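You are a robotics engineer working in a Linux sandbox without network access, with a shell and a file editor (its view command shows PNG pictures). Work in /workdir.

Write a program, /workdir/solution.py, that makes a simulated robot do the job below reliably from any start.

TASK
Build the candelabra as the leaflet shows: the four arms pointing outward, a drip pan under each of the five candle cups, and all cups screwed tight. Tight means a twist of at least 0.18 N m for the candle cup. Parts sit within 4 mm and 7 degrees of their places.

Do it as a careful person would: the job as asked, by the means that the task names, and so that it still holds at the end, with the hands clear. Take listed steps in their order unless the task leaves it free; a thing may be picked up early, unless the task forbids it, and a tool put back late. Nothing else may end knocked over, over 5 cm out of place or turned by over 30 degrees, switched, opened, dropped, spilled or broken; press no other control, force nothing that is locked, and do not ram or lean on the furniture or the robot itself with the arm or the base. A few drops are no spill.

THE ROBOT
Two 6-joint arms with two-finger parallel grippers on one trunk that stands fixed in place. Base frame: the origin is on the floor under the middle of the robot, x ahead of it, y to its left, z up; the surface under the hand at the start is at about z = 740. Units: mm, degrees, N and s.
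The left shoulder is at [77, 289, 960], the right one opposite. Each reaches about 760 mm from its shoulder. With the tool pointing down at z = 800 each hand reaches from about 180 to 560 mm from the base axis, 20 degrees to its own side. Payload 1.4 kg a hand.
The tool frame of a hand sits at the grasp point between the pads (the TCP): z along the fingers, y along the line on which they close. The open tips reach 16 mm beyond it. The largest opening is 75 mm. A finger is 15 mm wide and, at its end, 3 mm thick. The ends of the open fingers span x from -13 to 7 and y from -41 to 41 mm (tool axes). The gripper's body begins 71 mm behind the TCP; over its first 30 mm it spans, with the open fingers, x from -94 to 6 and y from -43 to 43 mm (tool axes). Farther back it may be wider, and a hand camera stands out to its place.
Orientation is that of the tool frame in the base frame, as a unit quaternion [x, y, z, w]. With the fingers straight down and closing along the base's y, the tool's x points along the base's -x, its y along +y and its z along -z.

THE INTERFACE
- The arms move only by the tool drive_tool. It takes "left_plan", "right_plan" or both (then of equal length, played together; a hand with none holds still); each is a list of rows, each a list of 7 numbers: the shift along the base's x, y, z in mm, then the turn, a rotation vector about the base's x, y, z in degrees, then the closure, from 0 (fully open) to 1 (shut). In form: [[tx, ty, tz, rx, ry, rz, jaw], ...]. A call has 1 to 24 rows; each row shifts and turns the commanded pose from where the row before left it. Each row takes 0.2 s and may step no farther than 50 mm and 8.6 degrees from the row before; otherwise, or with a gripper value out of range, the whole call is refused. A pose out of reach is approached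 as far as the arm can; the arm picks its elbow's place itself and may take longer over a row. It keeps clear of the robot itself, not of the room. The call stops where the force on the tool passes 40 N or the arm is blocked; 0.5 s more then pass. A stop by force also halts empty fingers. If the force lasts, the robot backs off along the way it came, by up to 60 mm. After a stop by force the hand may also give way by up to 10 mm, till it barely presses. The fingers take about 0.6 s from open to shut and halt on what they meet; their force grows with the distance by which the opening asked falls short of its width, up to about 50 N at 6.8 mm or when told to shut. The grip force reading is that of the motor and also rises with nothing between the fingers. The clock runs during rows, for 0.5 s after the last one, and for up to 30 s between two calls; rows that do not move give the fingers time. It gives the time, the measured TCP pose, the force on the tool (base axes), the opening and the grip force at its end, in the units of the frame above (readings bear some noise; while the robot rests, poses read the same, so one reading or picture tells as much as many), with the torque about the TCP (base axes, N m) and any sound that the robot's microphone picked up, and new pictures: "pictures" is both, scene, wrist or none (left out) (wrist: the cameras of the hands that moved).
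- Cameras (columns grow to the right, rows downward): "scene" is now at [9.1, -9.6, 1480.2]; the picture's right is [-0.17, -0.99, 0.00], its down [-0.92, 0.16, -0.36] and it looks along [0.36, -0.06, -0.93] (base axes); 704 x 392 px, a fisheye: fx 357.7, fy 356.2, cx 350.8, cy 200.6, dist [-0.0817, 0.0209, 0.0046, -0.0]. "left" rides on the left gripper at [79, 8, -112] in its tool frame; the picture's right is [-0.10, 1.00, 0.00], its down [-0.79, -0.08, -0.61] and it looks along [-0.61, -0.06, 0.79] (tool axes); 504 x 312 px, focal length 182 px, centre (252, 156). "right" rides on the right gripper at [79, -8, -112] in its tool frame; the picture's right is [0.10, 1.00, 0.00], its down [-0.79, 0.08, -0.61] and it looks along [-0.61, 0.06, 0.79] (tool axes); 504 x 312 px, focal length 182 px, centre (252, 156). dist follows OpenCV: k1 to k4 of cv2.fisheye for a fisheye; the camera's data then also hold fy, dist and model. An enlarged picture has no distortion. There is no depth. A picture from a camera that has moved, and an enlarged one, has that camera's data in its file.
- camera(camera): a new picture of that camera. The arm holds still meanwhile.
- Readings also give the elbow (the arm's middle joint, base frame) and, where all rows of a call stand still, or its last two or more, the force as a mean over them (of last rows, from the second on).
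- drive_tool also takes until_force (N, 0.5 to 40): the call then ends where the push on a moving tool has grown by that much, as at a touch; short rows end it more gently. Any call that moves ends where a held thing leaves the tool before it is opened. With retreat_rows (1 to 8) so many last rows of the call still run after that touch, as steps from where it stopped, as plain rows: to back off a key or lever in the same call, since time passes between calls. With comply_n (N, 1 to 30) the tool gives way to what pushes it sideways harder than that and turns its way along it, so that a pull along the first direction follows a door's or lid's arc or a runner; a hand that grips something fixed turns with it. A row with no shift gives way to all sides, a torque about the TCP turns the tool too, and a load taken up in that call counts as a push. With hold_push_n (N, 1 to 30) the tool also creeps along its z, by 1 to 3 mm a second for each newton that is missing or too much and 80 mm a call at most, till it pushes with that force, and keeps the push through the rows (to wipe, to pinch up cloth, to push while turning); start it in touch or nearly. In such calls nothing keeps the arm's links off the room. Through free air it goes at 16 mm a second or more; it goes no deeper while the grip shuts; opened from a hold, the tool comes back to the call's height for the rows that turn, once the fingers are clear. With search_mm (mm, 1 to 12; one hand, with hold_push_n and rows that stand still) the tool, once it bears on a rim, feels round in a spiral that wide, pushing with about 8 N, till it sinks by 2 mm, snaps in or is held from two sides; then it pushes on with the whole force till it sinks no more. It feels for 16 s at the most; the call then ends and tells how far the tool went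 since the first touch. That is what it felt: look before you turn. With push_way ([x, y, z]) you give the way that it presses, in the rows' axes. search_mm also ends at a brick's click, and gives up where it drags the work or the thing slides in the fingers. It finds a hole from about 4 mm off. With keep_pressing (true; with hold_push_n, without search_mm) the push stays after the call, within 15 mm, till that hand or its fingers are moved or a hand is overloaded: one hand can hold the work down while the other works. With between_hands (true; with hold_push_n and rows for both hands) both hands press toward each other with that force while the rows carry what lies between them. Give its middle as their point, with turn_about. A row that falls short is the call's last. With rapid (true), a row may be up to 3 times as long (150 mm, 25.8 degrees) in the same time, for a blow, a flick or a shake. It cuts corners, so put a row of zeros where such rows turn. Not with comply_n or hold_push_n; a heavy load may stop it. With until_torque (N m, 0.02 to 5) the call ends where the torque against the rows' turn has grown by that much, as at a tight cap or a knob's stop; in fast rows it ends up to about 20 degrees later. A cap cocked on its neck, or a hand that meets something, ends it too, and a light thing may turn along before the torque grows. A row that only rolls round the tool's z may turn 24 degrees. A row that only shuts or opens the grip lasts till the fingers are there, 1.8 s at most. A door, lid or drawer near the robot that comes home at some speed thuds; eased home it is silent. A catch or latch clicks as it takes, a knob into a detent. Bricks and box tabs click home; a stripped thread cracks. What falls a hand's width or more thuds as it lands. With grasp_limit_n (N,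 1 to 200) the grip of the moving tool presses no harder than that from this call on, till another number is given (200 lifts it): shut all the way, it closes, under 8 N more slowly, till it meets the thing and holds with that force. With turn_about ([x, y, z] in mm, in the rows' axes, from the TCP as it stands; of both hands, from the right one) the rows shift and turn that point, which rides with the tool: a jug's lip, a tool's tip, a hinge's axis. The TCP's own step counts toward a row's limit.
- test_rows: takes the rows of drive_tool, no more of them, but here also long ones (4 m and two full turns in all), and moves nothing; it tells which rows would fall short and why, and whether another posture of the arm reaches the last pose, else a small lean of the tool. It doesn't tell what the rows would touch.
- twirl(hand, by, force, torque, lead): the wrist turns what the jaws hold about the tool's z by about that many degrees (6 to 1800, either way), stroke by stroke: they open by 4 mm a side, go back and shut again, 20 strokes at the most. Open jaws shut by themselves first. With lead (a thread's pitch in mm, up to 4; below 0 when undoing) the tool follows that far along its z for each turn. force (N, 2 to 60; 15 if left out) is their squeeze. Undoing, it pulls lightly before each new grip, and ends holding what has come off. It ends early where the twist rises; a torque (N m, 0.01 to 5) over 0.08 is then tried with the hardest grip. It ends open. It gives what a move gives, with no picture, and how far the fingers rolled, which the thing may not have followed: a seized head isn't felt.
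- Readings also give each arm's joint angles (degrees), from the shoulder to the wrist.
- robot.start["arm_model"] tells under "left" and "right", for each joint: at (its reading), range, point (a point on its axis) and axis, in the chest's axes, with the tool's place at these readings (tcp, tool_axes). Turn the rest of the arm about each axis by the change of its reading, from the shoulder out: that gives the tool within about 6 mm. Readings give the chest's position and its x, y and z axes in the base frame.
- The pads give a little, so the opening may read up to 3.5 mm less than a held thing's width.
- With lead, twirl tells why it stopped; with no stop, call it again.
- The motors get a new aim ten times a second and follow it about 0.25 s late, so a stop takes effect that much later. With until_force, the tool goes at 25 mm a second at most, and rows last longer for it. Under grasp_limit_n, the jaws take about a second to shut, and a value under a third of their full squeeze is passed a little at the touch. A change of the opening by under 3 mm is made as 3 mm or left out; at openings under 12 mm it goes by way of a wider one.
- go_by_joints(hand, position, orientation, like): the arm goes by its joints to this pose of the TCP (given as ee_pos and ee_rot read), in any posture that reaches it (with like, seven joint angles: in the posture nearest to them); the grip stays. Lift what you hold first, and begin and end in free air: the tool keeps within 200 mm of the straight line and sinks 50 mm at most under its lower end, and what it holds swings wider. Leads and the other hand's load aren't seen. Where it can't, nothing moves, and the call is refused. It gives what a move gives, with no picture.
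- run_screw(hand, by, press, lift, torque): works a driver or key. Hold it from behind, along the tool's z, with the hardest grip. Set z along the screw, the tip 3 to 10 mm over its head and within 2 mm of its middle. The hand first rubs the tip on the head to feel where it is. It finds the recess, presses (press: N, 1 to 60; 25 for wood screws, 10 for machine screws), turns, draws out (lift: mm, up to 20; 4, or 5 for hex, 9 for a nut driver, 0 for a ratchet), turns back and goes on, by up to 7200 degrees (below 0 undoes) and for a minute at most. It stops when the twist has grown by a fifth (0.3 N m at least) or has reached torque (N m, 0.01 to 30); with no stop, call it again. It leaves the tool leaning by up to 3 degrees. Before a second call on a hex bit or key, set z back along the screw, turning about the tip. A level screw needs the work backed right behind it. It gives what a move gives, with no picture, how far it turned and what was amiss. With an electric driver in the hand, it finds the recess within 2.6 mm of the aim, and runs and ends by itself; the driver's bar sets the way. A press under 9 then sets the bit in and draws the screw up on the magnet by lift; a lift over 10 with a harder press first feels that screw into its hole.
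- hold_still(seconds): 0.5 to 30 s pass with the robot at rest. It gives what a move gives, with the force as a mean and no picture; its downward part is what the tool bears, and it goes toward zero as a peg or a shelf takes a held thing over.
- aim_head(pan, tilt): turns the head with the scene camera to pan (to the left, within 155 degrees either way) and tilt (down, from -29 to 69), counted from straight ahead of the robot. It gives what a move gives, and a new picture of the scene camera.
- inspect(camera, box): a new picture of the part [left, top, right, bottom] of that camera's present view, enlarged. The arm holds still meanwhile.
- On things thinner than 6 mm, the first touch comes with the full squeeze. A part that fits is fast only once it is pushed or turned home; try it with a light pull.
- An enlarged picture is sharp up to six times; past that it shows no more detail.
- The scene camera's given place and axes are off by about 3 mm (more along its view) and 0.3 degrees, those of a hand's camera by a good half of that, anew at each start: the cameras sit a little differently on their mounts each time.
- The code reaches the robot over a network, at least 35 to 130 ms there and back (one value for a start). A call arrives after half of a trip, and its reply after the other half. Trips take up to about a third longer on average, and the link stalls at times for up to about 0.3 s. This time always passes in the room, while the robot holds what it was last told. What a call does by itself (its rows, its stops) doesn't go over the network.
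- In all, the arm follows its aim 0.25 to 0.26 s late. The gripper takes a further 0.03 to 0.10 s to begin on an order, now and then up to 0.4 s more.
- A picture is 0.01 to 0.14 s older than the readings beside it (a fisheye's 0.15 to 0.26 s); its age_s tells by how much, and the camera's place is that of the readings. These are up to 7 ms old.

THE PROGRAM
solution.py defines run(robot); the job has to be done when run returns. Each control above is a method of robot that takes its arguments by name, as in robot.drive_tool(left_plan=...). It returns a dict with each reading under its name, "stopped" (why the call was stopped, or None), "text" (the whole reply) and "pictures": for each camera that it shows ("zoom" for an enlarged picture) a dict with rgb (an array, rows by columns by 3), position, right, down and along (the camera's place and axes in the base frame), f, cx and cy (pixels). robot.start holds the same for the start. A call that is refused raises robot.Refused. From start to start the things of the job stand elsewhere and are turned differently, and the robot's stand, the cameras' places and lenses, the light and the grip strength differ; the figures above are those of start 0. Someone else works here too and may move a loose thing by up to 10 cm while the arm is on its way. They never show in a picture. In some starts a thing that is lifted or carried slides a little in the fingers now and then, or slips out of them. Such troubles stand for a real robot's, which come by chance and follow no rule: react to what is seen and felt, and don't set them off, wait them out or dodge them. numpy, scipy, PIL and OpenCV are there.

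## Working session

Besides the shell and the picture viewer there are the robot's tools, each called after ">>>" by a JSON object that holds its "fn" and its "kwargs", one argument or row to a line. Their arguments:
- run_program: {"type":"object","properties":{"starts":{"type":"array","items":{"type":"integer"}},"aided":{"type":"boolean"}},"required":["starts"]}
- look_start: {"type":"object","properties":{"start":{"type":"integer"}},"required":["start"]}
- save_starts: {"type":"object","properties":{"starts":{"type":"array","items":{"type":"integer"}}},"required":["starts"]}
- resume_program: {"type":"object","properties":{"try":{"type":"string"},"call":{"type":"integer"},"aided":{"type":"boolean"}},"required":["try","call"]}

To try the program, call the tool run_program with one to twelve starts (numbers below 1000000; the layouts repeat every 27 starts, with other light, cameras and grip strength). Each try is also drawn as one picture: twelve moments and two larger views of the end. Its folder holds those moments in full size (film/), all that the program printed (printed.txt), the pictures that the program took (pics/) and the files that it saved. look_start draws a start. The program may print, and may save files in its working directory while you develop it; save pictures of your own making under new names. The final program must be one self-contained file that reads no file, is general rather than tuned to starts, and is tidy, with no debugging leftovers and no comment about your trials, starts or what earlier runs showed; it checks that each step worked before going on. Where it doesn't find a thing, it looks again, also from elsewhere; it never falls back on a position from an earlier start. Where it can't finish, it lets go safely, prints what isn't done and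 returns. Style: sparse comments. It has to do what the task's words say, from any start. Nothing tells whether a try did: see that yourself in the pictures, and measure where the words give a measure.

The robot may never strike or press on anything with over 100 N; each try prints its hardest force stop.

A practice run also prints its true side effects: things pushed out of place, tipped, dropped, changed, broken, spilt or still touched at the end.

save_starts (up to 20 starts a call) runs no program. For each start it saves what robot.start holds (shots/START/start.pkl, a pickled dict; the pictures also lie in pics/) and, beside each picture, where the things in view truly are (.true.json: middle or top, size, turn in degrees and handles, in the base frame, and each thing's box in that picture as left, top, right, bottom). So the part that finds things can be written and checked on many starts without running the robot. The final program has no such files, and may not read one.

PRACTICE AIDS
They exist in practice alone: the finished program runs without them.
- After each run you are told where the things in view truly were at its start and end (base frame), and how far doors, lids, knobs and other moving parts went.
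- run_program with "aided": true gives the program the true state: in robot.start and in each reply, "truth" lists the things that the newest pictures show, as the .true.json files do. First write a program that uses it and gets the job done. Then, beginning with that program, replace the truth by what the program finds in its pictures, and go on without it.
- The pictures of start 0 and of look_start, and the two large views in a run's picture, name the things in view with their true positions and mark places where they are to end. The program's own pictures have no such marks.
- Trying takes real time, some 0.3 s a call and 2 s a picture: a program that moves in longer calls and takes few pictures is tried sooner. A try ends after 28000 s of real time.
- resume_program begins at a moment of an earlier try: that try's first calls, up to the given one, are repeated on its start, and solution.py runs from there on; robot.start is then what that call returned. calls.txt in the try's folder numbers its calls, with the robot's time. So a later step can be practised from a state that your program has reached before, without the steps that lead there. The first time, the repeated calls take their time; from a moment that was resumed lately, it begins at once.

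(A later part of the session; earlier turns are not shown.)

```bash
cd /workdir/dev; cat job.py
```

```text
# How much room the building needs round the foot's axis while a part of each kind is still to be fetched.
ELBOW_ROOM = {"stem": 80, "bead": 80, "hub": 80, "arm": 95, "neck": 120, "pan": 120, "cup": 120, "rack": 70}
NUDGES = 1.8 * np.array([0 * X, 0 * X, X, -X, Y, -Y])
PITCH, TIGHT, BRACE = 1.0, 0.21, 3.5
AWKWARD, ATTEMPTS, SHOVE = 30, 7, 70
SHUT = np.zeros(7)


def undone(rows):
    """Rows that let go of a cup and turn back."""
    return [np.r_[np.zeros(6), 41], *(-row for row in rows[::-1]), np.zeros(6)]


@contextmanager
def supposed(thing, local):
    kept, thing.local = thing.local, local
    yield
    thing.local = kept


class Job(Bench):
    def __init__(self, robot):
        super().__init__(robot)
        self.seats = []

    def persist(self, step, *arguments):
        """Repeats a step, taking stock anew after each trouble."""
        for attempt in itertools.count():
            try:
                if attempt:
                    self.recover()
                return step(*arguments)
            except (Failed, self.robot.Refused):
                if attempt == ATTEMPTS:
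                    raise
                for hand in self.hands:
                    hand.spurned.append(hand.goal)
                    hand.goal = np.eye(4)

    def empty(self, hand):
        """Sets down what the hand still holds, the way up that it was found."""
        thing = hand.held
        if thing and thing.built:
            self.stand(hand, 30)
        elif thing and hand.gripping:
            hand.move(raised(hand.pose, 20))
            self.put_down(hand, self.free_spots(thing, hand.found))
        elif thing:
            hand.held = None
            self.things.remove(thing)

    def recover(self):
        for hand in self.hands:
            self.empty(hand)
        for seat in self.seats:
            if seat.done:
                seat.take(seat.thing, 0)
        self.survey()

    def find(self, kind):
        """The loose parts of a kind; looks again, also from the hands, if there are none."""
        for hand in [None, *self.hands]:
            if self.loose(kind):
                break
            if hand:
                self.park(hand)
                view = hand.camera.panorama(AREA, 3)
                view.blind = self.blind
                self.take_stock(view)
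            else:
                self.survey()
        if not self.loose(kind):
            raise Failed(f"no {kind} was found")
        return self.loose(kind)

    def begin(self):
        self.foot = self.find("foot")[0]
        self.foot.built = True
        self.site = min((np.array([x, y, TABLE]) for x in range(300, 600, 15) for y in range(-105, 106, 15)), key=self.site_cost)
        for hand in self.hands:
            self.park(hand)
            if not self.look(hand.camera, self.foot, 70):
                raise Failed("the foot was not in its place")
            for thing in sorted(self.loose(), key=lambda t: np.linalg.norm(t.centre - self.site - [60, 0, 0]))[:6]:
                self.look(hand.camera, thing, 25)

    def intrudes(self, points, kind, site):
        """Which points are in the way of the foot going to the site, or of the building there."""
        start, p = self.foot.pose[:2, 3] - site[:2], points[:, :2] - site[:2]
        along = np.clip(p @ start / (start @ start + 1e-6), 0, 1)[:, None] * start
        ahead = p @ start < start @ start
        return (np.linalg.norm(p, axis=1) < ELBOW_ROOM[kind]) | ahead & (np.linalg.norm(p - along, axis=1) < 70)

    def in_the_way(self, site):
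        return [t for t in self.loose(*ELBOW_ROOM) if self.intrudes(t.cloud, t.kind, site).any()]

    def site_cost(self, site):
        """Weighs the reach to the far cups against the parts that would have to be moved."""
        reach = max(np.linalg.norm(site[:2] + [54, 54 * h.sign] - h.chain.point[0, :2]) for h in self.hands)
        moves = sum({"rack": 100, "arm": 3}.get(t.kind, 1.2) for t in self.in_the_way(site))
        cramped = max(0, 200 - np.linalg.norm(self.fixtures - site - 100 * UP, axis=1).min()) / 10
        brink = max(0, 68 - self.inside(site)) + max(0, 130 - self.inside(site)) / 35
        return moves + cramped + brink + (max(0, reach - 420) / 32) ** 2 + abs(site[1]) / 80

    def stretch(self, points):
        """How far the points are from where a hand works best."""
        reach = np.min([np.linalg.norm(points[..., :2] - h.chain.point[0, :2], axis=-1) for h in self.hands], 0)
        return np.maximum(np.abs(reach - 350) - 60, 0)

    def free_spots(self, thing, r, away=None):
        """A goal of places, well away from everything else, for the thing to rest that way up."""
        grid = np.mgrid[230:660:20, -520:521:20, TABLE:TABLE + 1].reshape(3, -1).T
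        rest = levelled(thing.shape, r)
        radius = np.linalg.norm(apply(rest, thing.shape.cloud)[:, :2], axis=1).max()
        free = cKDTree(self.obstacles(thing)[:, :2]).query(grid[:, :2])[0] - radius
        inside = np.array([self.inside(p) for p in grid]) - radius
        fine = (free > 22) & (inside > 25)
        for shift in radius * SPINS[::6, :3, 0]:
            fine &= ~self.intrudes(grid + 1.3 * shift, "pan", self.site)
        if away:
            fine &= np.linalg.norm(grid - away.centre, axis=1) > 190
        costs = 150 / np.clip([free, inside], 1, 70).min(0) + self.stretch(grid) / 25 + np.linalg.norm(grid - thing.centre, axis=1) / 150
        best = []
        for i in np.flatnonzero(fine)[np.argsort(costs[fine])]:
            if len(best) < 24 and all(np.linalg.norm(grid[i] - grid[k]) > 50 for k in best):
                best.append(i)
        if not best:
            raise Failed("the table had no free spot")
        ways = [[moved(spin @ rest, grid[i] + h * UP) for h in (0, 25, 55)] for i in best for spin in SPINS]
        return Goal(np.array(ways), np.repeat(costs[best], len(SPINS)))

    def clear_away(self, things, away=None):
        """Moves the first of the things that can be taken to a free spot."""
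        for thing in things:
            goal = self.free_spots(thing, thing.pose[:3, :3], away)
            plan = self.plan(thing, [goal])[0]
            if plan.hand:
                self.pick(thing, plan)
                self.put_down(plan.hand, goal)
                return True
        return False

    def pushes(self, thing):
        """Ways to push a thing to where it has more room: a cost, where the fingertips start, and their stroke."""
        cloud, tree, found = thing.cloud - thing.centre * [1, 1, 0], cKDTree(self.obstacles(thing)[:, :2]), []
        tall = cloud[:, 2].max() - TABLE
        gap = min(tree.query(thing.cloud[:, :2])[0].min(), 8) - 2
        for way, side in SPINS[::3, :3, :2].transpose(0, 2, 1):
            gaps = [tree.query((thing.cloud + s * way)[:, :2])[0].min() for s in np.linspace(0, SHOVE, 8)]
            end = thing.centre + SHOVE * way
            if min(gaps) > gap and self.inside(end) > thing.shape.radius + 15:
                cost = (self.stretch(end) - min(gaps[-1], 80) + max(0, 170 - np.linalg.norm(end - self.site))) / 5
                for offset in (0, -0.4 * thing.shape.radius, 0.4 * thing.shape.radius):
                    back = 12 + tall - (cloud[np.abs(cloud @ side - offset) < 16] @ way).min()
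                    found.append((cost + abs(offset) / 4, thing.centre + offset * side - back * way, (SHOVE + 8 + tall) * way))
        return sorted(found, key=lambda push: push[0])

    def shove(self, thing):
        """Pushes a thing along the table with the fingertips."""
        tips = np.array([pose(tool_rot(heading, lean), 0) for heading in TURNS[::2] for lean in (0, 15, 30, 45)])
        tips[:, :3, 3] = [[0, 0, TABLE + 3 - hand_corners(t, 0)[:, 2].min()] - 15 * t[:3, 2] * [1, 1, 0] for t in tips]
        best, others, centre = Plan(np.inf), self.obstacles(thing), thing.centre
        for (cost, start, stroke), hand in itertools.product(self.pushes(thing), self.hands):
            down = approach(moved(tips, start * [1, 1, 0]))
            ways = np.concatenate([down[:, ::-1], moved(down[:, :1], stroke / 2), moved(down, stroke)], 1)
            choice = cheapest(hand, ways, np.full(len(ways), cost), others, 0, False, best.cost)
            if choice.opening:
                best = Plan(choice.cost, hand, ways[choice.index], opening=choice.opening)
        if best.hand:
            self.travel(best.hand, best.tool[0], best.opening, best.tool)
            self.sight_loose(best.hand, thing)
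            way = moved(best.tool, (thing.centre - centre) * [1, 1, 0])
            best.hand.move(*way[1:4], mm=8)
            best.hand.settle(way[3], 1.5)
            best.hand.move(way[5], mm=5, until_force=12)
            best.hand.move(standoff(best.hand.pose))
            thing.put(None, moved(thing.pose, way[5, :3, 3] - way[3, :3, 3]), LYING)
            self.survey()
        return best.hand

    def make_room(self, thing):
        """Moves a neighbour away from a thing that cannot be taken, or else pushes the thing itself."""
        near = sorted((t for t in self.loose() if t is not thing and not t.built), key=lambda t: np.linalg.norm(t.centre - thing.centre))
        near = [t for t in near if np.linalg.norm(t.centre - thing.centre) < 150]
        fallen = thing.pose[2, 2] < 0.9
        if not (fallen and self.shove(thing) or self.clear_away(near, thing) or not fallen and self.shove(thing)):
            raise Failed(f"the {thing.kind} could not be taken")

    def bring_foot(self):
        """Clears the site and slides the foot there by its rod; once it bears the hub, it stays where it is."""
        foot = self.foot
        if any(t.kind == "hub" for t in self.work()):
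            self.site = foot.pose[:3, 3].copy()
        while things := [t for t in self.in_the_way(self.site) if t.kind != "rack"]:
            if not self.clear_away(things):
                self.make_room(things[0])
        if np.linalg.norm(foot.pose[:3, 3] - self.site) > 18:
            ways = [[pose(rz(turn) @ foot.pose[:3, :3], self.site + h * UP) for h in (0, 50)] for turn in TURNS]
            goal = Goal(np.array(ways), np.abs(wrapped(TURNS)) / 30)
            plan = self.plan(foot, [goal])[0]
            if not plan.hand:
                raise Failed("the foot could not be reached")
            hand = plan.hand
            self.take(foot, plan)
            start, end = hand.pose, self.ending(hand, goal)[0]
            turn = wrapped(bearing(end[:3, 0]) - bearing(foot.pose[:3, 0]))
            way = [moved(swung(start, foot.pose, s * turn), s * (self.site - foot.pose[:3, 3]) * [1, 1, 0] + 5 * UP)
                   for s in np.linspace(0, 1, 8)]
            hand.tare()
            hand.move(*way, raised(way[-1], -5), mm=8)
            hand.relax()
            self.stand(hand, 30)
            if np.linalg.norm(foot.pose[:3, 3] - self.site) > 25:
                raise Failed("the foot did not get to the site")
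        self.site = foot.pose[:3, 3].copy()

    def stopovers(self, thing, r, goal, bound):
        """Free spots for a thing that way up, weighed by how well it could go on from there to the goal."""
        spots, others = self.free_spots(thing, r), self.obstacles(thing)
        onward, first = np.full(len(spots.costs), np.inf), spots.ways[0, 0]
        with supposed(thing, first):
            families = grasps(thing)
        for hand, (cost, tools, width) in itertools.product(self.hands, families):
            grip = inv(first) @ tools[0]
            end = cheapest(hand, goal.ways @ grip, cost + goal.costs, others, width, True, bound)
            if end.opening:
                onward = np.minimum(onward, end.cost + effort(hand, approach(spots.ways[:, 0] @ grip)))
        if thing.shape.round and first[2, 2] > 0.9:
            onward = onward.reshape(-1, len(SPINS)).min(1).repeat(len(SPINS))
        return spots.ways[np.isfinite(onward)], (spots.costs + onward)[np.isfinite(onward)]

    def relay(self, thing, goal, ups, bound):
        """Sets a thing down, one of these ways up, so that it can be taken for the goal at less than that cost."""
        ways, costs = map(np.concatenate, zip(*(self.stopovers(thing, r, goal, bound) for r in ups)))
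        for _ in range(12):
            plan = self.plan(thing, [Goal(ways, costs)])[0] if len(ways) else Plan(np.inf)
            if not plan.hand:
                break
            spot = ways[plan.index, 0]
            mm, deg = np.array([gap_between(way[0], spot) for way in ways]).T
            with supposed(thing, spot):
                onward = self.plan(thing, [goal])[0].cost
            if onward < bound:
                self.pick(thing, plan)
                self.put_down(plan.hand, Goal(ways[(mm < 25) & (deg < 15)], costs[(mm < 25) & (deg < 15)]))
                return True
            ways, costs = ways[mm > 45], costs[mm > 45]
        return False

    def prepare(self, thing, goal, cost):
        """Moves a thing to where it is easier to take for the goal; a fallen one may first have to be stood up."""
        up, r = np.eye(3), thing.pose[:3, :3]
        if self.relay(thing, goal, [up] if r[2, 2] > 0.9 else [up, r], min(AWKWARD, cost - 5)):
            return True
        side = r if r[2, 2] > -0.8 else resting(thing.kind, [0, 1, 0])[:3, :3]
        return r[2, 2] < 0.9 and cost > 1.5 * AWKWARD and self.relay(thing, self.free_spots(thing, up), [side], 2 * AWKWARD)

    def choose(self, seats):
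        """The part, seat and grasp to go on with, so that the other parts stay easy to take and to fit."""
        for _ in range(7):
            things, goals = self.find(seats[0].kind), [seat.goal() for seat in seats]
            plans = [self.plan(thing, goals) for thing in things]
            costs = np.array([[plan.cost for plan in row] for row in plans])
            clear = [not self.intrudes(thing.cloud, "arm", self.site).any() for thing in things]
            i, k = min(zip(*linear_sum_assignment(np.minimum(costs, 60))), key=lambda pair: (clear[pair[0]], costs[pair]))
            if costs[i, k] < AWKWARD or not self.prepare(things[i], goals[k], costs[i, k]):
                if plans[i][k].hand:
                    return things[i], seats[k], plans[i][k]
                self.make_room(things[i])
        raise Failed(f"no grasp served for a {seats[0].kind}")

    def sight(self, camera, seat, thing=None):
        """Looks at a seat, and in the same picture at a thing by it."""
        view = self.picture(camera, np.vstack([seat.mouth, seat.mouth - 25 * UP, *([thing.cloud] if thing else [])]), 25)
        near = [t for t in self.work() if t is not thing and np.linalg.norm(t.cloud - seat.mouth, axis=1).min() < 22]
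        seen = not thing or self.see(view, thing, least=0.56)
        return any([self.see(view, t, least=0.56) for t in sorted(near, key=lambda t: -t.centre[2])]) and seen

    def measure(self, hand, seat, thing, doubt):
        """Where a thing is by its seat, as seen from two sides; None if it is not seen."""
        self.jog(thing, doubt)
        seen = [self.sight(h.camera, seat, thing) for h in (hand, self.other(hand))]
        if not all(seen):
            seen.append(self.sight(self.scene, seat, thing))
        return seat.offset(thing) if any(seen) else None

    def watch(self, hand, seat, busy):
        """Posts the other hand where it sees the seat, and finds the work with both."""
        focus = np.vstack([seat.mouth + 12 * SPINS[::4, :3, 0] + z * UP for z in (-12, 4, 14)])
        self.park(self.other(hand), busy, focus)
        self.shake()
        points = np.vstack([t.cloud for t in self.work()])
        if not any([self.see_work(self.picture(h.camera, points, 12)) for h in (self.other(hand), hand)]):
            raise Failed("the foot was not in its place")

    def join(self, seat, thing):
        """Takes in that the seat goes along with a thing that is on it."""
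        self.shake()
        thing.loosen(spread(0.5, 0.5))
        point = thing.pose[:3, 3]
        info = np.diag([6.0, 6, 0, 0, 0, 0])
        error = np.r_[apply(seat.pose, seat.offset(thing)[1] * UP) - point, 0, 0, 0]
        self.belief.update(self.relative(thing, seat.parent, point)[0], info, info @ error)

    def sink(self, hand, seat, drop):
        """Lowers a part that has gone on, to its seat or to the height drop, and works it past any snag."""
        thing = hand.held
        for circles in ((1.2, 2), (1.6, 2.4), (2, 2.8), ()):
            goal = raised(hand.pose, (drop if drop > 1 else seat.rest - 3) - seat.offset(thing)[1])
            hand.lower(goal, 6 if seat.kind == "arm" else 3.5)
            if seat.offset(thing)[1] < drop + seat.rest + 6 or not hand.gripping:
                self.join(seat, thing)
                return True
            hand.lower(raised(hand.pose, -5), circles=circles)
        return False

    def insert(self, hand, seat):
        """Brings the held part onto its seat, or as far down the rod as the hand can go."""
        thing = hand.held
        end, opening = self.ending(hand, seat.goal())
        drop, tool = (inv(seat.pose) @ end)[2, 3], end @ inv(thing.local)

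        def aim(height, nudge=0):
            t = seat.pose
            r = aligned(tool @ thing.local, t[:3, 2])[:3, :3] if thing.shape.round else t[:3, :3]
            return pose(r, apply(t, height * UP) + nudge) @ inv(thing.local)

        space = Space(hand, self.obstacles(thing))
        lookouts = [aim(seat.entry + up, out * seat.pose[:3, 0]) for up in (30, 45, 60, 75) for out in (0, 14)]
        lookouts = [t for t in lookouts if hand.reaches(raised(t, 6))] or [aim(seat.entry + 20)]
        self.travel(hand, max(lookouts, key=lambda t: space.gap(t, hand.width, hand.width, 17)), None, [tool])
        self.check_hold(hand)
        turns = (0, 25, 50) if seat.kind == "cup" else (0,)
        self.watch(hand, seat, [aim(seat.entry + 7), *(swung(tool, end, -turn) for turn in turns)])
        self.sight(hand.camera, seat)
        stopped = hand.move(aim(seat.entry + 25), aim(seat.entry + 7))
        for nudge in NUDGES:
            if stopped or not hand.settle(aim(seat.entry + 7), 1.5):
                raise Failed(f"the {thing.kind} met something over its seat")
            self.check_hold(hand)
            if not self.measure(hand, seat, thing, spread(0.3, 0.5)):
                continue
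            hand.move(aim(seat.entry + 3, nudge))
            hand.tare()
            hand.lower(aim(max(seat.entry - 6.5, seat.rest - 0.2), nudge), circles=(2, 2.8, 3.6))
            self.shake()
            offset = self.measure(hand, seat, thing, spread(1, 2))
            if not hand.gripping:
                return opening
            if offset and offset[0] < (2.2 if seat.rest else 4.5) and offset[1] < max(seat.entry - 4, seat.rest + 1.3):
                if self.sink(hand, seat, drop):
                    return opening
            hand.relax()
            hand.move(raised(hand.pose, seat.entry + 14 - seat.offset(thing)[1]))
            self.shake()
        raise Failed(f"the {thing.kind} would not go on")

    def seated(self, hand, seat, low, high):
        """Whether the seat's thing is seen on it, between these heights."""
        self.shake()
        offset = self.measure(hand, seat, seat.thing, spread([0.5, 0.5, 3], 1.5))
        fine = offset and offset[0] < 2.5 and low < offset[1] < high and offset[2] < 7
        seat.take(seat.thing, np.clip(offset[1], 0, seat.rest) if fine else seat.rest)
        return fine

    def mount(self, hand, seat):
        """Puts the held part on its seat, lets go and checks that it is there."""
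        thing = hand.held
        try:
            opening = self.insert(hand, seat)
        except Failed:
            # What slips out right over its seat may have landed on it.
            if not hand.gripping and seat.offset(thing)[0] < 15:
                hand.held = None
                seat.take(thing, seat.rest)
            raise
        if seat.kind == "cup":
            hand.move(*(raised(swung(hand.pose, seat.pose, -deg), -0.5) for deg in range(10, 51, 10)), deg=10, rapid=True)
        rise = np.clip(seat.entry + 30 - seat.offset(thing)[1], 32, 110)
        seat.take(thing, seat.rest)
        self.release(hand, opening, rise)
        if not self.seated(hand, seat, -3, seat.rest + 2.5):
            raise Failed(f"the {thing.kind} was not seen on its seat")

    def hangs(self, seat):
        """Whether the seat's thing is seen caught above its place."""
        thing = seat.thing
        tries = [(thing.pose, spread(0.5, 0.7)), *((raised(thing.pose, h), spread(2, 5)) for h in np.arange(2, seat.entry + 4, 4))]
        for hand in self.hands:
            view = self.picture(hand.camera, np.vstack([thing.cloud, thing.cloud + seat.entry * UP]), 15)
            if better := self.better_pose(view, thing, tries):
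                thing.put(seat.parent, inv(seat.parent.pose) @ better[0], better[1])
                return self.see(view, thing)
        return False

    def remount(self, seat):
        """Takes a part that hangs above its seat off and puts it on anew."""
        thing = seat.thing
        plan = self.plan(thing, [seat.goal()])[0]
        if not plan.hand:
            raise Failed(f"the {thing.kind} could not be taken again")
        self.take(thing, plan)
        thing.built, seat.thing = False, None
        plan.hand.move(raised(plan.hand.pose, seat.entry + 25 - seat.offset(thing)[1]), mm=5)
        self.mount(plan.hand, seat)

    def confirm(self, seat):
        """Looks again, from all sides, at a part that should be on its seat, and forgets it if it is gone."""
        seat.take(seat.thing, np.clip(seat.offset(seat.thing)[1], 0, seat.rest))
        for hand in self.hands:
            self.park(hand)
        self.watch(self.hands[0], seat, [self.hands[0].pose])
        self.sight(self.scene, seat, seat.thing)
        if self.seated(self.hands[0], seat, -3, seat.rest + 3):
            return
        if not self.hangs(seat):
            self.things.remove(seat.thing)
            seat.thing = None
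            raise Failed(f"a {seat.kind} was not on its seat")
        self.remount(seat)

    def stroke(self, cup):
        """The hand and the tool poses for the longest clear turn of a cup."""
        best, points = (-np.inf, None, None), self.obstacles(cup)
        for hand, lean in itertools.product(self.hands, range(10, 41, 5)):
            first = grasp_pose(apply(cup.pose, 25 * UP), 12, aligned(np.eye(4), cup.pose[:3, 2])[:3, 1], lean)
            tools = np.array([swung(first, cup.pose, -turn) for turn in TURNS])
            fine = (hand.chain.room(hand.joints_for(tools)) > 3) & (hand.chain.room(hand.joints_for(standoff(tools, 40))) > -3)
            fine[fine] = [clearance(hand, t, points, 29, 42) > 3 for t in tools[fine]]
            for i in np.flatnonzero(fine):
                span = 10 * (np.argmin(np.r_[np.roll(fine, -i)[:18], False]) - 1)
                score = span - 1.5 * lean - 20 * (gap_between(hand.pose, cup.pose)[0] > 150)
                if span >= 40 and score > best[0]:
                    best = score, hand, [swung(tools[i], cup.pose, -turn) for turn in np.linspace(0, span, span // 24 + 2)]
        if not best[1]:
            raise Failed("no hand could turn a cup")
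        return best[1:]

    def screw(self, seat):
        """Turns a cup down stroke by stroke and tightens it."""
        cup = seat.thing
        hand, tools = self.stroke(cup)
        centre, middle, readings = cup.centre, len(tools) // 2, []
        self.travel(hand, standoff(tools[middle], 40), 42, tools)
        self.watch(hand, seat, [tools[middle], *tools])
        if not self.measure(hand, seat, cup, spread([0, 0, 1.5], 0)):
            raise Failed("a cup was not in its place")
        hand.move(*(moved(t, cup.centre - centre) for t in tools[middle:-1]), deg=8)
        for tool in tools[::-1]:
            hand.move(moved(tool, cup.centre - centre), deg=8)
            self.look(hand.camera, cup)
            readings.insert(0, hand.reading_for(moved(tool, cup.centre - centre)))
        hand.follow(readings[:1], 8, 4)
        rows = [row_between(a, b) for a, b in zip(readings, readings[1:])]
        # The twist on an outer cup would swing its arm round, so the hand braces against that.
        brace = np.r_[BRACE * seat.parent.pose[:3, 1] * (seat.parent.kind == "arm"), 0, 0, 0]
        tight = self.drive(hand, rows, seat.offset(cup)[1], brace)
        hand.move(*(pose(t[:3, :3], hand.pose[:3, 3] + t[:3, 3] - tools[0][:3, 3]) for t in tools[1:middle + 1]), deg=8)
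        hand.move(standoff(hand.pose, 45))
        seat.take(cup, 0)
        if not self.seated(hand, seat, -2.5, 1.8) or not tight:
            raise Failed("a cup was not tight")
        if seat.parent.kind == "arm":
            self.straighten(hand, cup, moved(tools[middle], -centre))

    def skew(self, hand, arm):
        """By how many degrees an arm is seen turned against the others."""
        arms = [t for t in self.work() if t.kind == "arm"]
        self.shake()
        for camera in (self.other(hand).camera, hand.camera):
            view = self.picture(camera, np.vstack([t.cloud for t in arms]), 30)
            for thing in self.work():
                self.see(view, thing, least=0.6)
        return np.median([wrapped(4 * (bearing(arm.pose[:3, 0]) - bearing(t.pose[:3, 0]))) / 4 for t in arms if t is not arm])

    def straighten(self, hand, cup, tool):
        """Swings an arm that gave way to the twist back in its socket, holding its cup too lightly to turn it."""
        arm = cup.parent
        for _ in range(3):
            skew = self.skew(hand, arm)
            if abs(skew) < 2.7:
                break
            if hand.move(standoff(moved(tool, cup.centre), 25), moved(tool, cup.centre), mm=8):
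                raise Failed("the hand met something by a cup")
            hand.grip(0, grasp_limit_n=10)
            hand.move(swung(hand.pose, arm.pose, -skew - 2.5 * np.sign(skew)), mm=1.5)
            self.release(hand, 42, 40)

    def drive(self, hand, rows, height, brace):
        """Works the stroke from its start till the cup is tight; ends there, open."""
        span, back = abs(np.sum(rows, 0)[5]), []
        sink = np.r_[0, 0, -PITCH * span / 360, 0, 0, 0]
        for turned_by in np.arange(span, 360 * (height + 3) / PITCH + span, span):
            if hand.play([*back, SHUT, rows[0] + sink, *rows[1:]], rapid=True, grasp_limit_n=24):
                raise Failed("a stroke was stopped")
            back, left = undone(rows), height - PITCH * turned_by / 360
            if left < 1.2 and hand.torque[2] > 0.1 or left < -1:
                for squeeze, steps, wanted in ((40, 5, TIGHT + 0.05), (60, 8, TIGHT)):
                    hand.play([*back, SHUT], rapid=True, grasp_limit_n=squeeze)
                    back, twist = [], self.tighten(hand, rows, brace, steps)
                    if twist > wanted:
                        return True
                    if twist < 0.1:
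                        break
        hand.play(back, rapid=True)
        return False

    def tighten(self, hand, rows, brace, most):
        """Turns the gripped cup in small steps, and tells by how much the twist passed that of the free hand."""
        steps, loaded, free = [row / 4 for row in rows for _ in range(4)], [0, 0], []
        steps[0] = steps[0] + brace
        while len(loaded) < min(most + 2, len(steps)) and sorted(loaded)[-2] < TIGHT + 0.09:
            hand.play([steps[len(loaded) - 2]])
            loaded.append(hand.torque[2])
        hand.grip(41)
        for step in steps[len(loaded) - 2:len(loaded)]:
            hand.play([step])
            free.append(hand.torque[2])
        hand.play(undone(steps[:len(loaded)])[1:], rapid=True)
        return sorted(loaded)[-2] - np.mean(free)

    def advance(self, seats):
        """Finishes one more of the seats."""
        seats = [seat for seat in seats if not seat.done]
        if np.linalg.norm(self.foot.pose[:3, 3] - self.site) > 18:
            self.bring_foot()
        if seat := next((seat for seat in seats if seat.thing), None):
            self.confirm(seat)
        else:
            thing, seat, plan = self.choose(seats)
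            self.pick(thing, plan)
            self.mount(plan.hand, seat)
        if seat.kind == "cup":
            self.screw(seat)
        seat.done = True

    def fill(self, kind, places):
        """Fills seats, each given by its parent, its pose there and its entry."""
        seats = [Seat(kind, *place) for place in places]
        self.seats += seats
        for _ in seats:
            self.persist(self.advance, seats)
        return [seat.thing for seat in seats]

    def thread(self, kind, height):
        return self.fill(kind, [(self.foot, raised(np.eye(4), height), ROD - height)])[0]

    def build(self):
        for hand in self.hands:
            self.calibrate(hand)
        self.persist(self.begin)
        self.persist(self.bring_foot)
        self.thread("stem", 34)
        self.thread("bead", 79)
        hub = self.thread("hub", 97)
        arms = self.fill("arm", [(hub, spin @ pose(np.eye(3), [SOCKET, 0, 2]), 24) for spin in SPINS[::9]])
        self.thread("neck", 130.4)
        self.thread("pan", 166.4)
        self.thread("cup", 171.1)
        for kind, height in (("pan", 40), ("cup", 44.7)):
            self.fill(kind, [(arm, pose(np.eye(3), [STUD, 0, height]), 52 - height) for arm in arms])


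def run(robot):
    job = Job(robot)
    try:
        job.build()
    except Exception as error:
        done = ["rack", "foot", *(seat.kind for seat in job.seats if seat.done)]
        missing = ", ".join(f"{n - done.count(kind)} {kind}" for kind, n in COUNTS.items() if done.count(kind) < n)
        print(f"Not done: {error}. Still to be fitted: {missing}.")
    for hand in job.hands:
        try:
            job.empty(hand)
            job.park(hand)
        except (Failed, robot.Refused) as error:
            print(f"The {hand.side} hand is not parked: {error}.")
```

```bash
cd /workdir/dev; cat head.py kin.py hand.py; cat /tmp/rk.py; cat dj.py
```

```text
import itertools
from collections import namedtuple
from contextlib import contextmanager

import cv2
import numpy as np
from scipy import ndimage
from scipy.linalg import block_diag
from scipy.optimize import linear_sum_assignment
from scipy.spatial import ConvexHull, cKDTree
from scipy.spatial.transform import Rotation as Rot

UP = np.array([0.0, 0.0, 1.0])
JOINTS = [0, 1, 3, 4, 5, 6]


def rot(v):
    """Rotation matrix of a rotation vector in radians."""
    a = float(np.sqrt(v[0] * v[0] + v[1] * v[1] + v[2] * v[2]))
    if a < 1e-12:
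        return np.eye(3)
    x, y, z = v[0] / a, v[1] / a, v[2] / a
    k = np.array([[0, -z, y], [z, 0, -x], [-y, x, 0]])
    return np.eye(3) + np.sin(a) * k + (1 - np.cos(a)) * k @ k


def rotvec(m):
    return Rot.from_matrix(m).as_rotvec()


def rz(deg):
    return rot([0, 0, np.radians(deg)])


def ry(deg):
    return rot([0, np.radians(deg), 0])


def pose(r, p):
    t = np.eye(4)
    t[:3, :3] = r
    t[:3, 3] = p
    return t


def inv(t):
    return pose(t[:3, :3].T, -t[:3, :3].T @ t[:3, 3])


def tool_rot(heading, lean):
    """Fingers down, leaning forward by lean, with the hand camera behind them along heading."""
    return rz(heading) @ ry(180 - lean)


def bearing(v):
    return np.degrees(np.arctan2(v[..., 1], v[..., 0]))


def wrapped(deg):
    return (deg + 180) % 360 - 180


class Chain:
    """An arm: a yaw joint, three pitch joints, a side joint and a roll joint."""

    def __init__(self, model, chest):
        self.at = np.array(model["at"])[JOINTS]
        self.range = np.array(model["range"])[JOINTS]
        self.point = np.array(model["point"])[JOINTS] + chest
        axis = np.array(model["axis"])[JOINTS]
        self.axis = axis / np.linalg.norm(axis, axis=1, keepdims=True)
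        u, _, vt = np.linalg.svd(np.array(model["tool_axes"]).T)
        self.tool = pose(u @ vt, np.array(model["tcp"]) + chest)
        wrist = self.point[5] + self.axis[5] * (self.axis[5] @ (self.point[4] - self.point[5]))
        self.wrist = (wrist - self.tool[:3, 3]) @ self.tool[:3, :3]
        out = np.cross(self.axis[1], UP)
        self.links = np.diff((np.vstack([self.point[:4], wrist]) @ (out + 1j * UP)))
        self.sense = np.sign([self.axis[0, 2], 1, 1, 1, np.cross(self.axis[4], self.tool[:3, 2]) @ self.axis[1],
                              self.axis[5] @ self.tool[:3, 2]])
        self.zero = self.angles(self.tool[None])[0]
        self.wall = 1000.0

    def forward(self, q):
        r, p = np.eye(3), np.zeros(3)
        points, axes = [], []
        for a, c, d in zip(self.axis, self.point, np.radians(q - self.at)):
            points.append(r @ c + p)
            axes.append(r @ a)
            s = rot(a * d)
            p = p + r @ (c - s @ c)
            r = r @ s
        return pose(r, p) @ self.tool, np.array(points), np.array(axes)

    def angles(self, goals):
        wrist = goals[:, :3, 3] + goals[:, :3, :3] @ self.wrist - self.point[0]
        yaw = np.arctan2(wrist[:, 1], wrist[:, 0])
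        out = np.stack([np.cos(yaw), np.sin(yaw), 0 * yaw], 1)
        side, z = np.cross(UP, out), goals[:, :3, 2]
        plane = out + 1j * UP
        way = (z * plane).sum(1)
        reach = (wrist * plane).sum(1) - self.links[0] - abs(self.links[3]) * way / (abs(way) + 1e-9)
        a, b, c = abs(self.links[1]), abs(self.links[2]), abs(reach)
        with np.errstate(invalid="ignore"):
            upper = np.angle(reach) + np.arccos((a * a + c * c - b * b) / (2 * a * c))
            bend = np.pi - np.arccos((a * a + b * b - c * c) / (2 * a * b))
        hinge = np.cross(side, z)
        roll = np.arctan2((hinge * goals[:, :3, 1]).sum(1), -(hinge * goals[:, :3, 0]).sum(1))
        return np.degrees(np.stack([yaw, -upper, bend, upper - bend - np.angle(way), np.arcsin((z * side).sum(1)), roll], 1))

    def solve(self, goals):
        """The joint angles for tool poses, whatever the joints' ranges; NaN where too far away."""
        middle = self.range.mean(1)
        q = middle + wrapped(self.at + self.sense * (self.angles(goals.reshape(-1, 4, 4)) - self.zero) - middle)
        return q.reshape(*goals.shape[:-2], 6)

    def limb(self, q):
        """Where the shoulder, the elbow and the wrist are."""
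        yaw, upper, bend = np.moveaxis(np.radians(self.zero + self.sense * (q - self.at))[..., :3], -1, 0)
        steps = [self.links[0] + 0 * yaw, abs(self.links[1]) * np.exp(-1j * upper), abs(self.links[2]) * np.exp(-1j * (upper + bend))]
        plane = np.cumsum(steps, 0)
        return self.point[0] + np.stack([plane.real * np.cos(yaw), plane.real * np.sin(yaw), plane.imag], -1)

    def motor(self, tool):
        """Where the side joint's motor stands out from the wrist."""
        wrist = tool[:3, 3] + tool[:3, :3] @ self.wrist
        way = np.cross(tool[:3, 2], np.cross(UP, wrist - self.point[0]))
        return wrist + 60 * way / np.linalg.norm(way)

    def room(self, q):
        """How many degrees are left to the tightest joint, or till the elbow nears a wall at its side."""
        low, high = self.range[:, 0] + [0, 0, 20, 0, 12, 0], self.range[:, 1] - [0, 0, 12, 0, 12, 0]
        aside = self.limb(q)[1, ..., 1] * np.sign(self.point[0, 1])
        return np.nan_to_num(np.minimum(np.minimum(q - low, high - q).min(-1), (self.wall - 45 - aside) / 3), nan=-99)


OPEN = 75.0
# With less bend in its elbow than this, an arm sways for a while after a move.
SWAYING = 44.0


def hull_planes(corners, count=12):
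    planes = np.unique(np.round(ConvexHull(corners).equations, 4), axis=0)
    return planes[np.arange(count) % len(planes)]


def hand_pieces():
    """Convex pieces of the hand in tool axes: their corners, and the finger that each rides on."""
    pieces = []
    for side in (1, -1):
        for pair in ((0, 1), (1, 3), (3, 4), (4, 7)):
            pieces.append(([(x, side * y, z) for z, a, b, i, o in FINGER[list(pair)] for x in (a, b) for y in (i, o)], side))
    for x, y, z in [((-94, 6), 44, (-66, -92)), ((-94, -14), 31, (-92, -115)), ((-76, -13), 31, (-115, -200)),
                    ((-15, 79), 10, (-116, -136)), ((63, 95), 24, (-95, -130)), ((-100, 10), 50, (-200, -300))]:
        pieces.append((list(itertools.product(x, (-y, y), z)), 0))
    return np.array([p for p, _ in pieces], float), np.array([side for _, side in pieces])


CORNERS, RIDES = hand_pieces()
PLANES = np.array([hull_planes(c) for c in CORNERS])


def hand_planes(narrow, wide):
    """The pieces' faces, with the fingers swept between two openings."""
    planes = PLANES.copy()
    slide = planes[..., 1] * RIDES[:, None] / 2
    planes[..., 3] -= np.maximum(slide * narrow, slide * wide)
    return planes


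def hand_gaps(points, narrow, wide):
    """Roughly how far points in tool axes are from the hand, with more allowed for away from the tips."""
    planes = hand_planes(narrow, wide)
    return (planes[..., :3] @ points.T + planes[..., 3:]).max(1).min(0) + 0.03 * np.minimum(points[:, 2], 0)


def hand_gap(at, points, narrow, wide, most=8):
    points = apply(inv(at), points)
    near = (np.abs(points - [-2, 0, -142]) < np.array([104, max(56, wide / 2 + 28), 160]) + most).all(1)
    return hand_gaps(points[near], narrow, wide).min(initial=most)


def hand_shell():
    """Points round the open hand, where the other one must not come."""
    grid = np.mgrid[-160:160:18, -126:127:18, -300:70:18].reshape(3, -1).T
    return grid[np.abs(hand_gaps(grid, 0, OPEN) - 22) < 14]


SHELL = hand_shell()


def hand_corners(at, width):
    return apply(at, (CORNERS + RIDES[:, None, None] * [0, width / 2, 0]).reshape(-1, 3))


def crossed(planes, points, eye, margin):
    """Which rays from the points to the eye pass through one of the convex pieces."""
    a = planes[..., :3] @ points.T + planes[..., 3:] - margin
    b = (planes[..., :3] @ eye + planes[..., 3] - margin)[..., None]
    t = a / np.where(a == b, 1e-9, a - b)
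    enter = np.where(a > 0, np.where(b > 0, 2, t), 0).max(1)
    leave = np.where((a <= 0) & (b > 0), t, 1).min(1)
    return (enter < leave).any(0)


def row_between(a, b):
    return np.r_[b[:3, 3] - a[:3, 3], np.degrees(rotvec(b[:3, :3] @ a[:3, :3].T))]


def gap_between(a, b):
    return np.linalg.norm(row_between(a, b).reshape(2, 3), axis=1)


def moved(t, shift):
    t = t.copy()
    t[..., :3, 3] += shift
    return t


def raised(t, dz):
    return moved(t, dz * UP)


class Hand(Body):
    """An arm whose true pose is its reading plus joint offsets, sag and a passing rest."""

    REST = spread(1.2, 0.35)
    JITTER = spread(0.3, 0.12)

    def __init__(self, robot, belief, side):
        self.robot, self.side, self.sign = robot, side, 1 if side == "left" else -1
        self.chain = Chain(robot.start["arm_model"][side], np.array(robot.start["chest position"]))
        self.error, self.strain, self.opening = np.zeros(21), np.zeros(3), OPEN
        self.held, self.grasped, self.pinch, self.found, self.droop = None, 0, None, None, 0
        self.belief, self.parent, self.middle = belief, None, np.zeros(3)
        self.goal, self.spurned = np.eye(4), []
        self.slot = belief.add(self, block_diag(np.eye(6) * 1.8 ** 2, np.eye(6), np.eye(3) * 9, self.REST))
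        self.rest = slice(self.slot.stop - 6, self.slot.stop)
        self.take(robot.start)
        self.tare()
        self.home = pose(tool_rot(18 * self.sign, 45), [240, 352 * self.sign, TABLE + 410])
        mount = inv(self.read) @ camera_pose(robot.start["pictures"][side])
        self.camera = Camera(robot, belief, side, self, mount, spread([1.9, 1.2, 2.1], 0.2))

    def take(self, reply):
        side = self.side
        self.read = pose(Rot.from_quat(reply[side + "_ee_rot"]).as_matrix(), reply[side + "_ee_pos"])
        self.q = np.array(reply[side + "_joint angles"])[JOINTS]
        self.width = reply[side + "_gripper_width"]
        self.force, self.torque = np.array(reply[side + "_ft_force"]), np.array(reply[side + "_torque"])
        self.basis = self.error_basis(self.q)
        self.correct(0)

    @property
    def gripping(self):
        """Whether what the fingers took is still between them."""
        return self.width > self.grasped / 2

    def error_basis(self, q):
        t, points, axes = self.chain.forward(q)
        jac = np.radians(np.vstack([np.cross(axes, t[:3, 3] - points).T, axes.T]))
        load = np.cross(axes, apply(t, np.array([-35, 0, -110])) - points)[:, 2] / 300
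        return np.hstack([jac, jac * load, np.eye(6)[:, :3], np.eye(6)])

    def correct(self, x):
        self.error = self.error + x
        self.local = shifted(self.basis @ self.error, self.read[:3, 3]) @ self.read
        self.offsets = self.error[:6]

    def twist(self, pivot):
        h = np.zeros((6, len(self.belief.cov)))
        h[:, self.slot] = lever(np.eye(3), self.local[:3, 3], pivot) @ self.basis
        return h

    def reading_for(self, goal):
        q, x = self.joints_for(goal), self.basis @ self.error
        for _ in range(4):
            x = x if np.isnan(q).any() else self.error_basis(q) @ self.error
            reading = pose(rot(-x[3:]) @ goal[:3, :3], goal[:3, 3] - x[:3])
            q = self.chain.solve(reading)
        return reading

    def joints_for(self, goals):
        """Nearly the joint readings that put the hand at the goals."""
        return self.chain.solve(goals) - self.offsets

    def reaches(self, goal):
        return self.chain.room(self.chain.solve(self.reading_for(goal))) > -4

    def gap(self, at, points, narrow=0, wide=OPEN, most=8):
        """How far the hand at a pose, with its wrist, would be from the points."""
        wrist = np.linalg.norm(points - self.chain.motor(at), axis=1).min(initial=np.inf) - 44
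        return min(wrist, hand_gap(at, points, narrow, wide, most))

    def bulk(self, at):
        """Points round the hand at a pose and round its arm."""
        joints = self.chain.limb(self.joints_for(at))
        line = np.linspace(joints[:2], joints[1:], 8).reshape(-1, 1, 3)
        return np.vstack([apply(at, SHELL), *(line + 75 * np.vstack([np.eye(3), -np.eye(3)]))])

    def lifted(self, t, height, inward=0, aside=np.zeros(3)):
        """Joints for the way from a pose aside and up to a height, drawn in toward the shoulder as far as it takes."""
        way, toward = [], (self.chain.point[0] - t[:3, 3]) * [1, 1, 0]
        for z in [t[2, 3] + 5] * bool(aside.any()) + list(np.arange(height, t[2, 3] + 5, -45)[::-1]):
            shares = inward * (z == height) + np.arange(0, 0.4, 0.03)
            q = self.joints_for(np.array([moved(t, aside + share * toward + (z - t[2, 3]) * UP) for share in shares]))
            q = q[self.chain.room(q) > 3]
            way += [*q[q[:, 2] > SWAYING + 3], *q][:1]
        return way

    def covers(self, points, eye, own):
        back = inv(self.pose)
        planes = hand_planes(self.width, self.width)
        return crossed(planes[:9] if own else planes, apply(back, points), apply(back, eye), 0.6 if own else 3)

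    def note(self, reply):
        before = self.read
        self.take(reply)
        mm, deg = gap_between(before, self.read)
        keep = np.exp(-(mm / 200) ** 2 - (deg / 45) ** 2)
        self.correct(np.r_[np.zeros(15), self.error[15:] * (keep - 1)])
        self.belief.fade(self.rest, keep, (1 - keep ** 2) * self.REST + min(1, mm / 10 + deg / 2) * self.JITTER)
        return reply

    def play(self, rows, **options):
        """Plays rows, each with an opening if it has seven numbers; tells whether they were cut short."""
        for i in range(0, len(rows), 24):
            plan, before = [], self.read[:3, 3]
            for row in rows[i:i + 24]:
                self.opening = row[6] if len(row) > 6 else self.opening
                plan.append([*map(float, row[:6]), float(np.clip(1 - self.opening / OPEN, 0, 1))])
            reply = self.note(self.robot.drive_tool(**{self.side + "_plan": plan}, **options))
            if reply["stopped"] or "out of reach" in reply["text"] or "leant on" in reply["text"]:
                self.strain = self.slack = np.zeros(3)
                return True
            if self.q[2] < SWAYING and i + 24 >= len(rows):
                self.note(self.robot.hold_still(seconds=1 + (SWAYING - self.q[2]) / 8))
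            self.strain = self.strain + np.sum(plan, 0)[:3] + before - self.read[:3, 3]
        return False

    def follow(self, readings, mm, deg, opening=None, **options):
        """Steps from the present reading through the given ones, so a steady sag is made up for."""
        rows, stops = [], np.array([self.read, *readings])
        elbow = np.nan_to_num(self.chain.solve(stops)[:, 2], nan=15)
        bends = np.abs(np.diff(np.minimum(elbow, SWAYING + 8)))
        for i, (a, b, bend, *most) in enumerate(zip(stops, readings, bends, mm + 0 * bends, deg + 0 * bends)):
            count = int(np.ceil(max(*gap_between(a, b) / most, bend / 1.5, 0.01)))
            rows += [np.r_[row_between(a, b) / count, opening if opening and i >= len(readings) // 3 else self.opening]] * count
        return self.play(rows, **options)

    def move(self, *goals, mm=12, deg=4, **options):
        return self.follow([self.reading_for(goal) for goal in goals], mm, deg, **options)

    def settle(self, goal, mm, deg=0.7, point=np.zeros(3)):
        """Corrects the pose till the point, in tool axes, is that near its place."""
        strain = self.strain
        for _ in range(4):
            near = np.linalg.norm((apply(goal, point) - apply(self.pose, point)) * [1, 1, 0.6]) < mm
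            if near and gap_between(self.pose, goal)[1] < deg or np.linalg.norm(self.strain - strain) > 5:
                break
            if self.move(goal, mm=8):
                break
        return gap_between(self.pose, goal)[0] < mm + 3

    def tare(self):
        self.slack, self.weight = self.strain, self.force[2]

    def bears(self, push):
        """Whether the load has come to rest on something since the tare."""
        lag = self.slack - self.strain
        return lag[2] > 4 + push or lag[2] > 1.5 and (self.force[2] - self.weight > push or np.linalg.norm(lag[:2]) > 3.5)

    def relax(self):
        """Takes back the part of the command that only pressed."""
        self.move(moved(self.pose, self.slack - self.strain - UP))

    def lower(self, goal, push=3.5, circles=()):
        """Goes down to the goal or till the load rests; there it may rub in circles of these radii to let it sink."""
        circles, halted = list(circles), np.inf
        while self.gripping and (left := self.pose[2, 3] - goal[2, 3]) > 0.7:
            if 14 < left < halted - 6:
                self.move(raised(goal, 7), mm=5, until_force=push + 6)
                self.slack, halted = self.strain, self.pose[2, 3] - goal[2, 3]
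                continue
            # A push bends the arm aside, so each step steers back to the line.
            back = 0.6 * row_between(self.pose, raised(goal, left))
            if not self.bears(push):
                rows = [back - min(1.7, left + 0.3) * np.eye(6)[2]]
            elif circles:
                path = circles.pop(0) * np.minimum(1, 2.5 * np.sin(np.linspace(0, np.pi, 17))) * np.exp(0.8j * np.arange(17))
                rows = [back, *([step.real, step.imag, -0.03, 0, 0, 0] for step in np.diff(path))]
            else:
                return self.relax()
            if self.play(rows):
                break

    def grip(self, opening, **options):
        return self.play([np.r_[np.zeros(6), opening]] * 2, **options)
import sys; sys.path.insert(0,'/workdir/dev')
from lg import *
use('hand','finder','plans','bench','job')
class Rp:
    Refused=KeyError
    def __init__(s,run):
        s.it=seq(f'/workdir/runs/{run}/log.seq'); s.start=unstrip(next(s.it)[2]); s.truth=None
    def __getattr__(s,n):
        def g(**k):
            e=next(s.it); assert e[0]==n,(e[0],n)
            if e[0]=='aim_head': s.truth=e[2].get('truth')
            return unstrip(e[2])
        return g
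def first(run):
    r=Rp(run); j=Job(r)
    for h in j.hands: j.calibrate(h)
    j.survey(); return j,r
if __name__=='__main__':
  for run in sys.argv[1:]:
    j,r=first(run); rack=j.loose('rack')[0]
    for t in r.truth:
        if 'scroll' in t['name'] and t['centre'][2]>768:
            P=pose(rz(t['yaw']),t['centre'])@pose(np.eye(3),-SHAPES['arm'].middle)
            L=inv(rack.pose)@P
            print(run,'rack',rack.centre.round(),bearing(rack.pose[:3,0]).round(),'peg',L[:3,3].round(1),'finial',apply(L,np.array([STUD,0,0])).round(1),'yaw',bearing(L[:3,0]).round(),t['tilt'],t['centre'])
import traceback
DBG=open('dbg.txt','w'); _print=builtins.print
def print(*a): _print(*a,file=DBG,flush=True)
_Job=Job
class Cap(BaseException): pass
class Job(_Job):
    def say(s,*a): print('%d t%.0f'%(s.robot.n,s.robot.clock),*a)
    def match(s,view,body,group,others=(),prior=None,least=.5):
        f=_Job.match(s,view,body,group,others,prior,least)
        print('     m',s.robot.n,view.camera.name,getattr(body,'kind','fingers')+'+'*(len(group)>1),'q%.2f n%.0f'%(f.quality,f.support),f.x[:3],np.degrees(f.x[3:]),'' if f.good else 'BAD')
        if s.robot.n>s.robot.left:
            view.im=draw(view,[(a,f.move@b) for a,b in group] if not f.good else [(a,body.pose@inv(group[0][1])@b) for a,b in group] if len(group)==1 else [(a,f.move@b) for a,b in group],others,getattr(view,'im',None),col=(0,0,255) if f.good else (255,0,255)) if not f.good or len(group)>1 else (setattr(view,'at',view.camera.pose) or draw(view,[(body.shape,body.pose)],others,getattr(view,'im',None)))
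            cv2.imwrite('v%04d.jpg'%s.robot.n,view.im,[1,85])
        return f
    def persist(s,step,*a):
        def f(*a):
            if len(s.notes)>11 or s.robot.n>2100 or time.time()-T0>6500: raise Cap()
            try: return step(*a)
            except (Failed,s.robot.Refused) as e: s.say('TROUBLE',str(e)[:200],[f.name for f in traceback.extract_tb(e.__traceback__)][1:]); s.notes.append('%d %s'%(s.robot.n,str(e)[:40])); raise
        return _Job.persist(s,f,*a)
    notes=[]
    def recover(s):
        try: _Job.recover(s)
        except Failed as e: s.say('TROUBLE in recover',e,[f.name for f in traceback.extract_tb(e.__traceback__)][1:]); raise
    def take_stock(s,v):
        _Job.take_stock(s,v); s.say('stock',[(t.kind,*t.centre.round().astype(int).tolist(),round(float(t.pose[2,2]),2)) for t in s.things if not t.parent])
    def begin(s): _Job.begin(s); s.say('site',s.site,[h.error[:6].round(1) for h in s.hands])
    def take(s,t,p):
        s.say('TAKE',t.kind,t.centre.round(),'%.2f'%t.pose[2,2],p.hand.side,'lean %.0f head %.0f cost %.1f open %.0f'%(np.degrees(np.arccos(-p.tool[2,2])),bearing(p.tool[:3,1])-90,p.cost,p.opening))
        try: _Job.take(s,t,p)
        finally: s.say('  width',p.hand.width,p.width,p.hand.force)
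    def rematch(s,v,t):
        a=t.pose; _Job.rematch(s,v,t); s.say('  rematch',t.kind,gap_between(a,t.pose))
    def travel(s,h,g,*a):
        print('     travel',h.side,g[:3,3].round()); _Job.travel(s,h,g,*a)
    def retire(s,h,p):
        if gap_between(h.pose,p)[0]>20: print('     post',h.side,(p[:3,3]-s.site).round())
        _Job.retire(s,h,p)
    def shove(s,t):
        s.say('SHOVE',t.kind,t.centre.round(),'%.2f'%t.pose[2,2]); return _Job.shove(s,t)
    def better_pose(s,v,t,tries):
        b=_Job.better_pose(s,v,t,tries); print('     better',t.kind,gap_between(b[0],t.pose) if b else None); return b
    def pick(s,t,p):
        if s.rack_under(t.cloud): s.say('RACKED',t.kind)
        _Job.pick(s,t,p)
    def confirm(s,seat): s.say('CONFIRM',seat.kind); _Job.confirm(s,seat)
    def put_down(s,h,g): s.say('PUT',h.held.kind); _Job.put_down(s,h,g)
    def measure(s,h,seat,t,d):
        o=_Job.measure(s,h,seat,t,d); c=s.relative(t,seat.parent,t.pose[:3,3])[1]
        s.say('  measure',np.array(o) if o else None,seat.pose[:3,:3]@(inv(seat.pose)@t.pose)[:3,3],'sd',np.sqrt(np.diag(c)[:3]),'F',h.force,'w',h.width); return o
    def insert(s,h,seat):
        s.say('INSERT',seat.kind,seat.pose[:3,3].round()); h.seat=seat
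        try: return _Job.insert(s,h,seat)
        finally: s.say('  inserted',np.array(seat.offset(h.held)),h.force); h.seat=None
    def stroke(s,c):
        h,T=_Job.stroke(s,c); s.say('SCREW',h.side,'lean %.0f span %.0f'%(np.degrees(np.arccos(-T[0][2,2])),gap_between(T[0],T[1])[1]*(len(T)-1))); return h,T
    def skew(s,h,a):
        k=_Job.skew(s,h,a); T=s.robot.last.get('truth') or []; hub=[t['yaw'] for t in T if 'hub' in t['name']]
        s.say('  SKEW %.1f'%k,['%.1f%s'%(bearing(t.pose[:3,0]),'*'*(t is a)) for t in s.work() if t.kind=='arm'],'true',hub,[t['yaw'] for t in T if 'scrolled' in t['name']]); return k
    def drive(s,h,rows,height,brace):
        r=_Job.drive(s,h,rows,height,brace); s.say('  drive',r,'h %.1f'%height); return r
    def tighten(s,*a):
        r=_Job.tighten(s,*a); s.say('  twist %.2f'%r); return r
    def hangs(s,seat):
        r=_Job.hangs(s,seat); s.say('HANGS',r,np.array(seat.offset(seat.thing))); return r
    def build(s):
        try: _Job.build(s)
        except Failed: raise
        except Exception: print(traceback.format_exc()); _print('CRASH'); raise
_play=Hand.play
def play(s,rows,**k):
    if len(rows)==17 and not k and getattr(s,'seat',None): print('     CIRCLE')
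    r=_play(s,rows,**k); seat=getattr(s,'seat',None)
    print('     p',s.robot.n,s.side[0],len(rows),s.pose[:3,3].round(1),'st',s.strain.round(1),'F',s.force,'T',s.torque[2],'w',s.width,'el %.0f'%s.q[2],*(['off',seat.pose[:3,:3]@(inv(seat.pose)@s.held.pose)[:3,3]] if seat and s.held else []))
    return r
Hand.play=play
_run=run
def run(robot):
    robot=Rec(robot)
    try: _run(robot)
    except Cap: print('CAP'); _print('CAP')
    except Exception: print(traceback.format_exc()); _print('CRASH')
    finally:
        dump(); _print('calls',robot.n,'clock %.0f'%robot.clock,len(Job.notes),'troubles')
```

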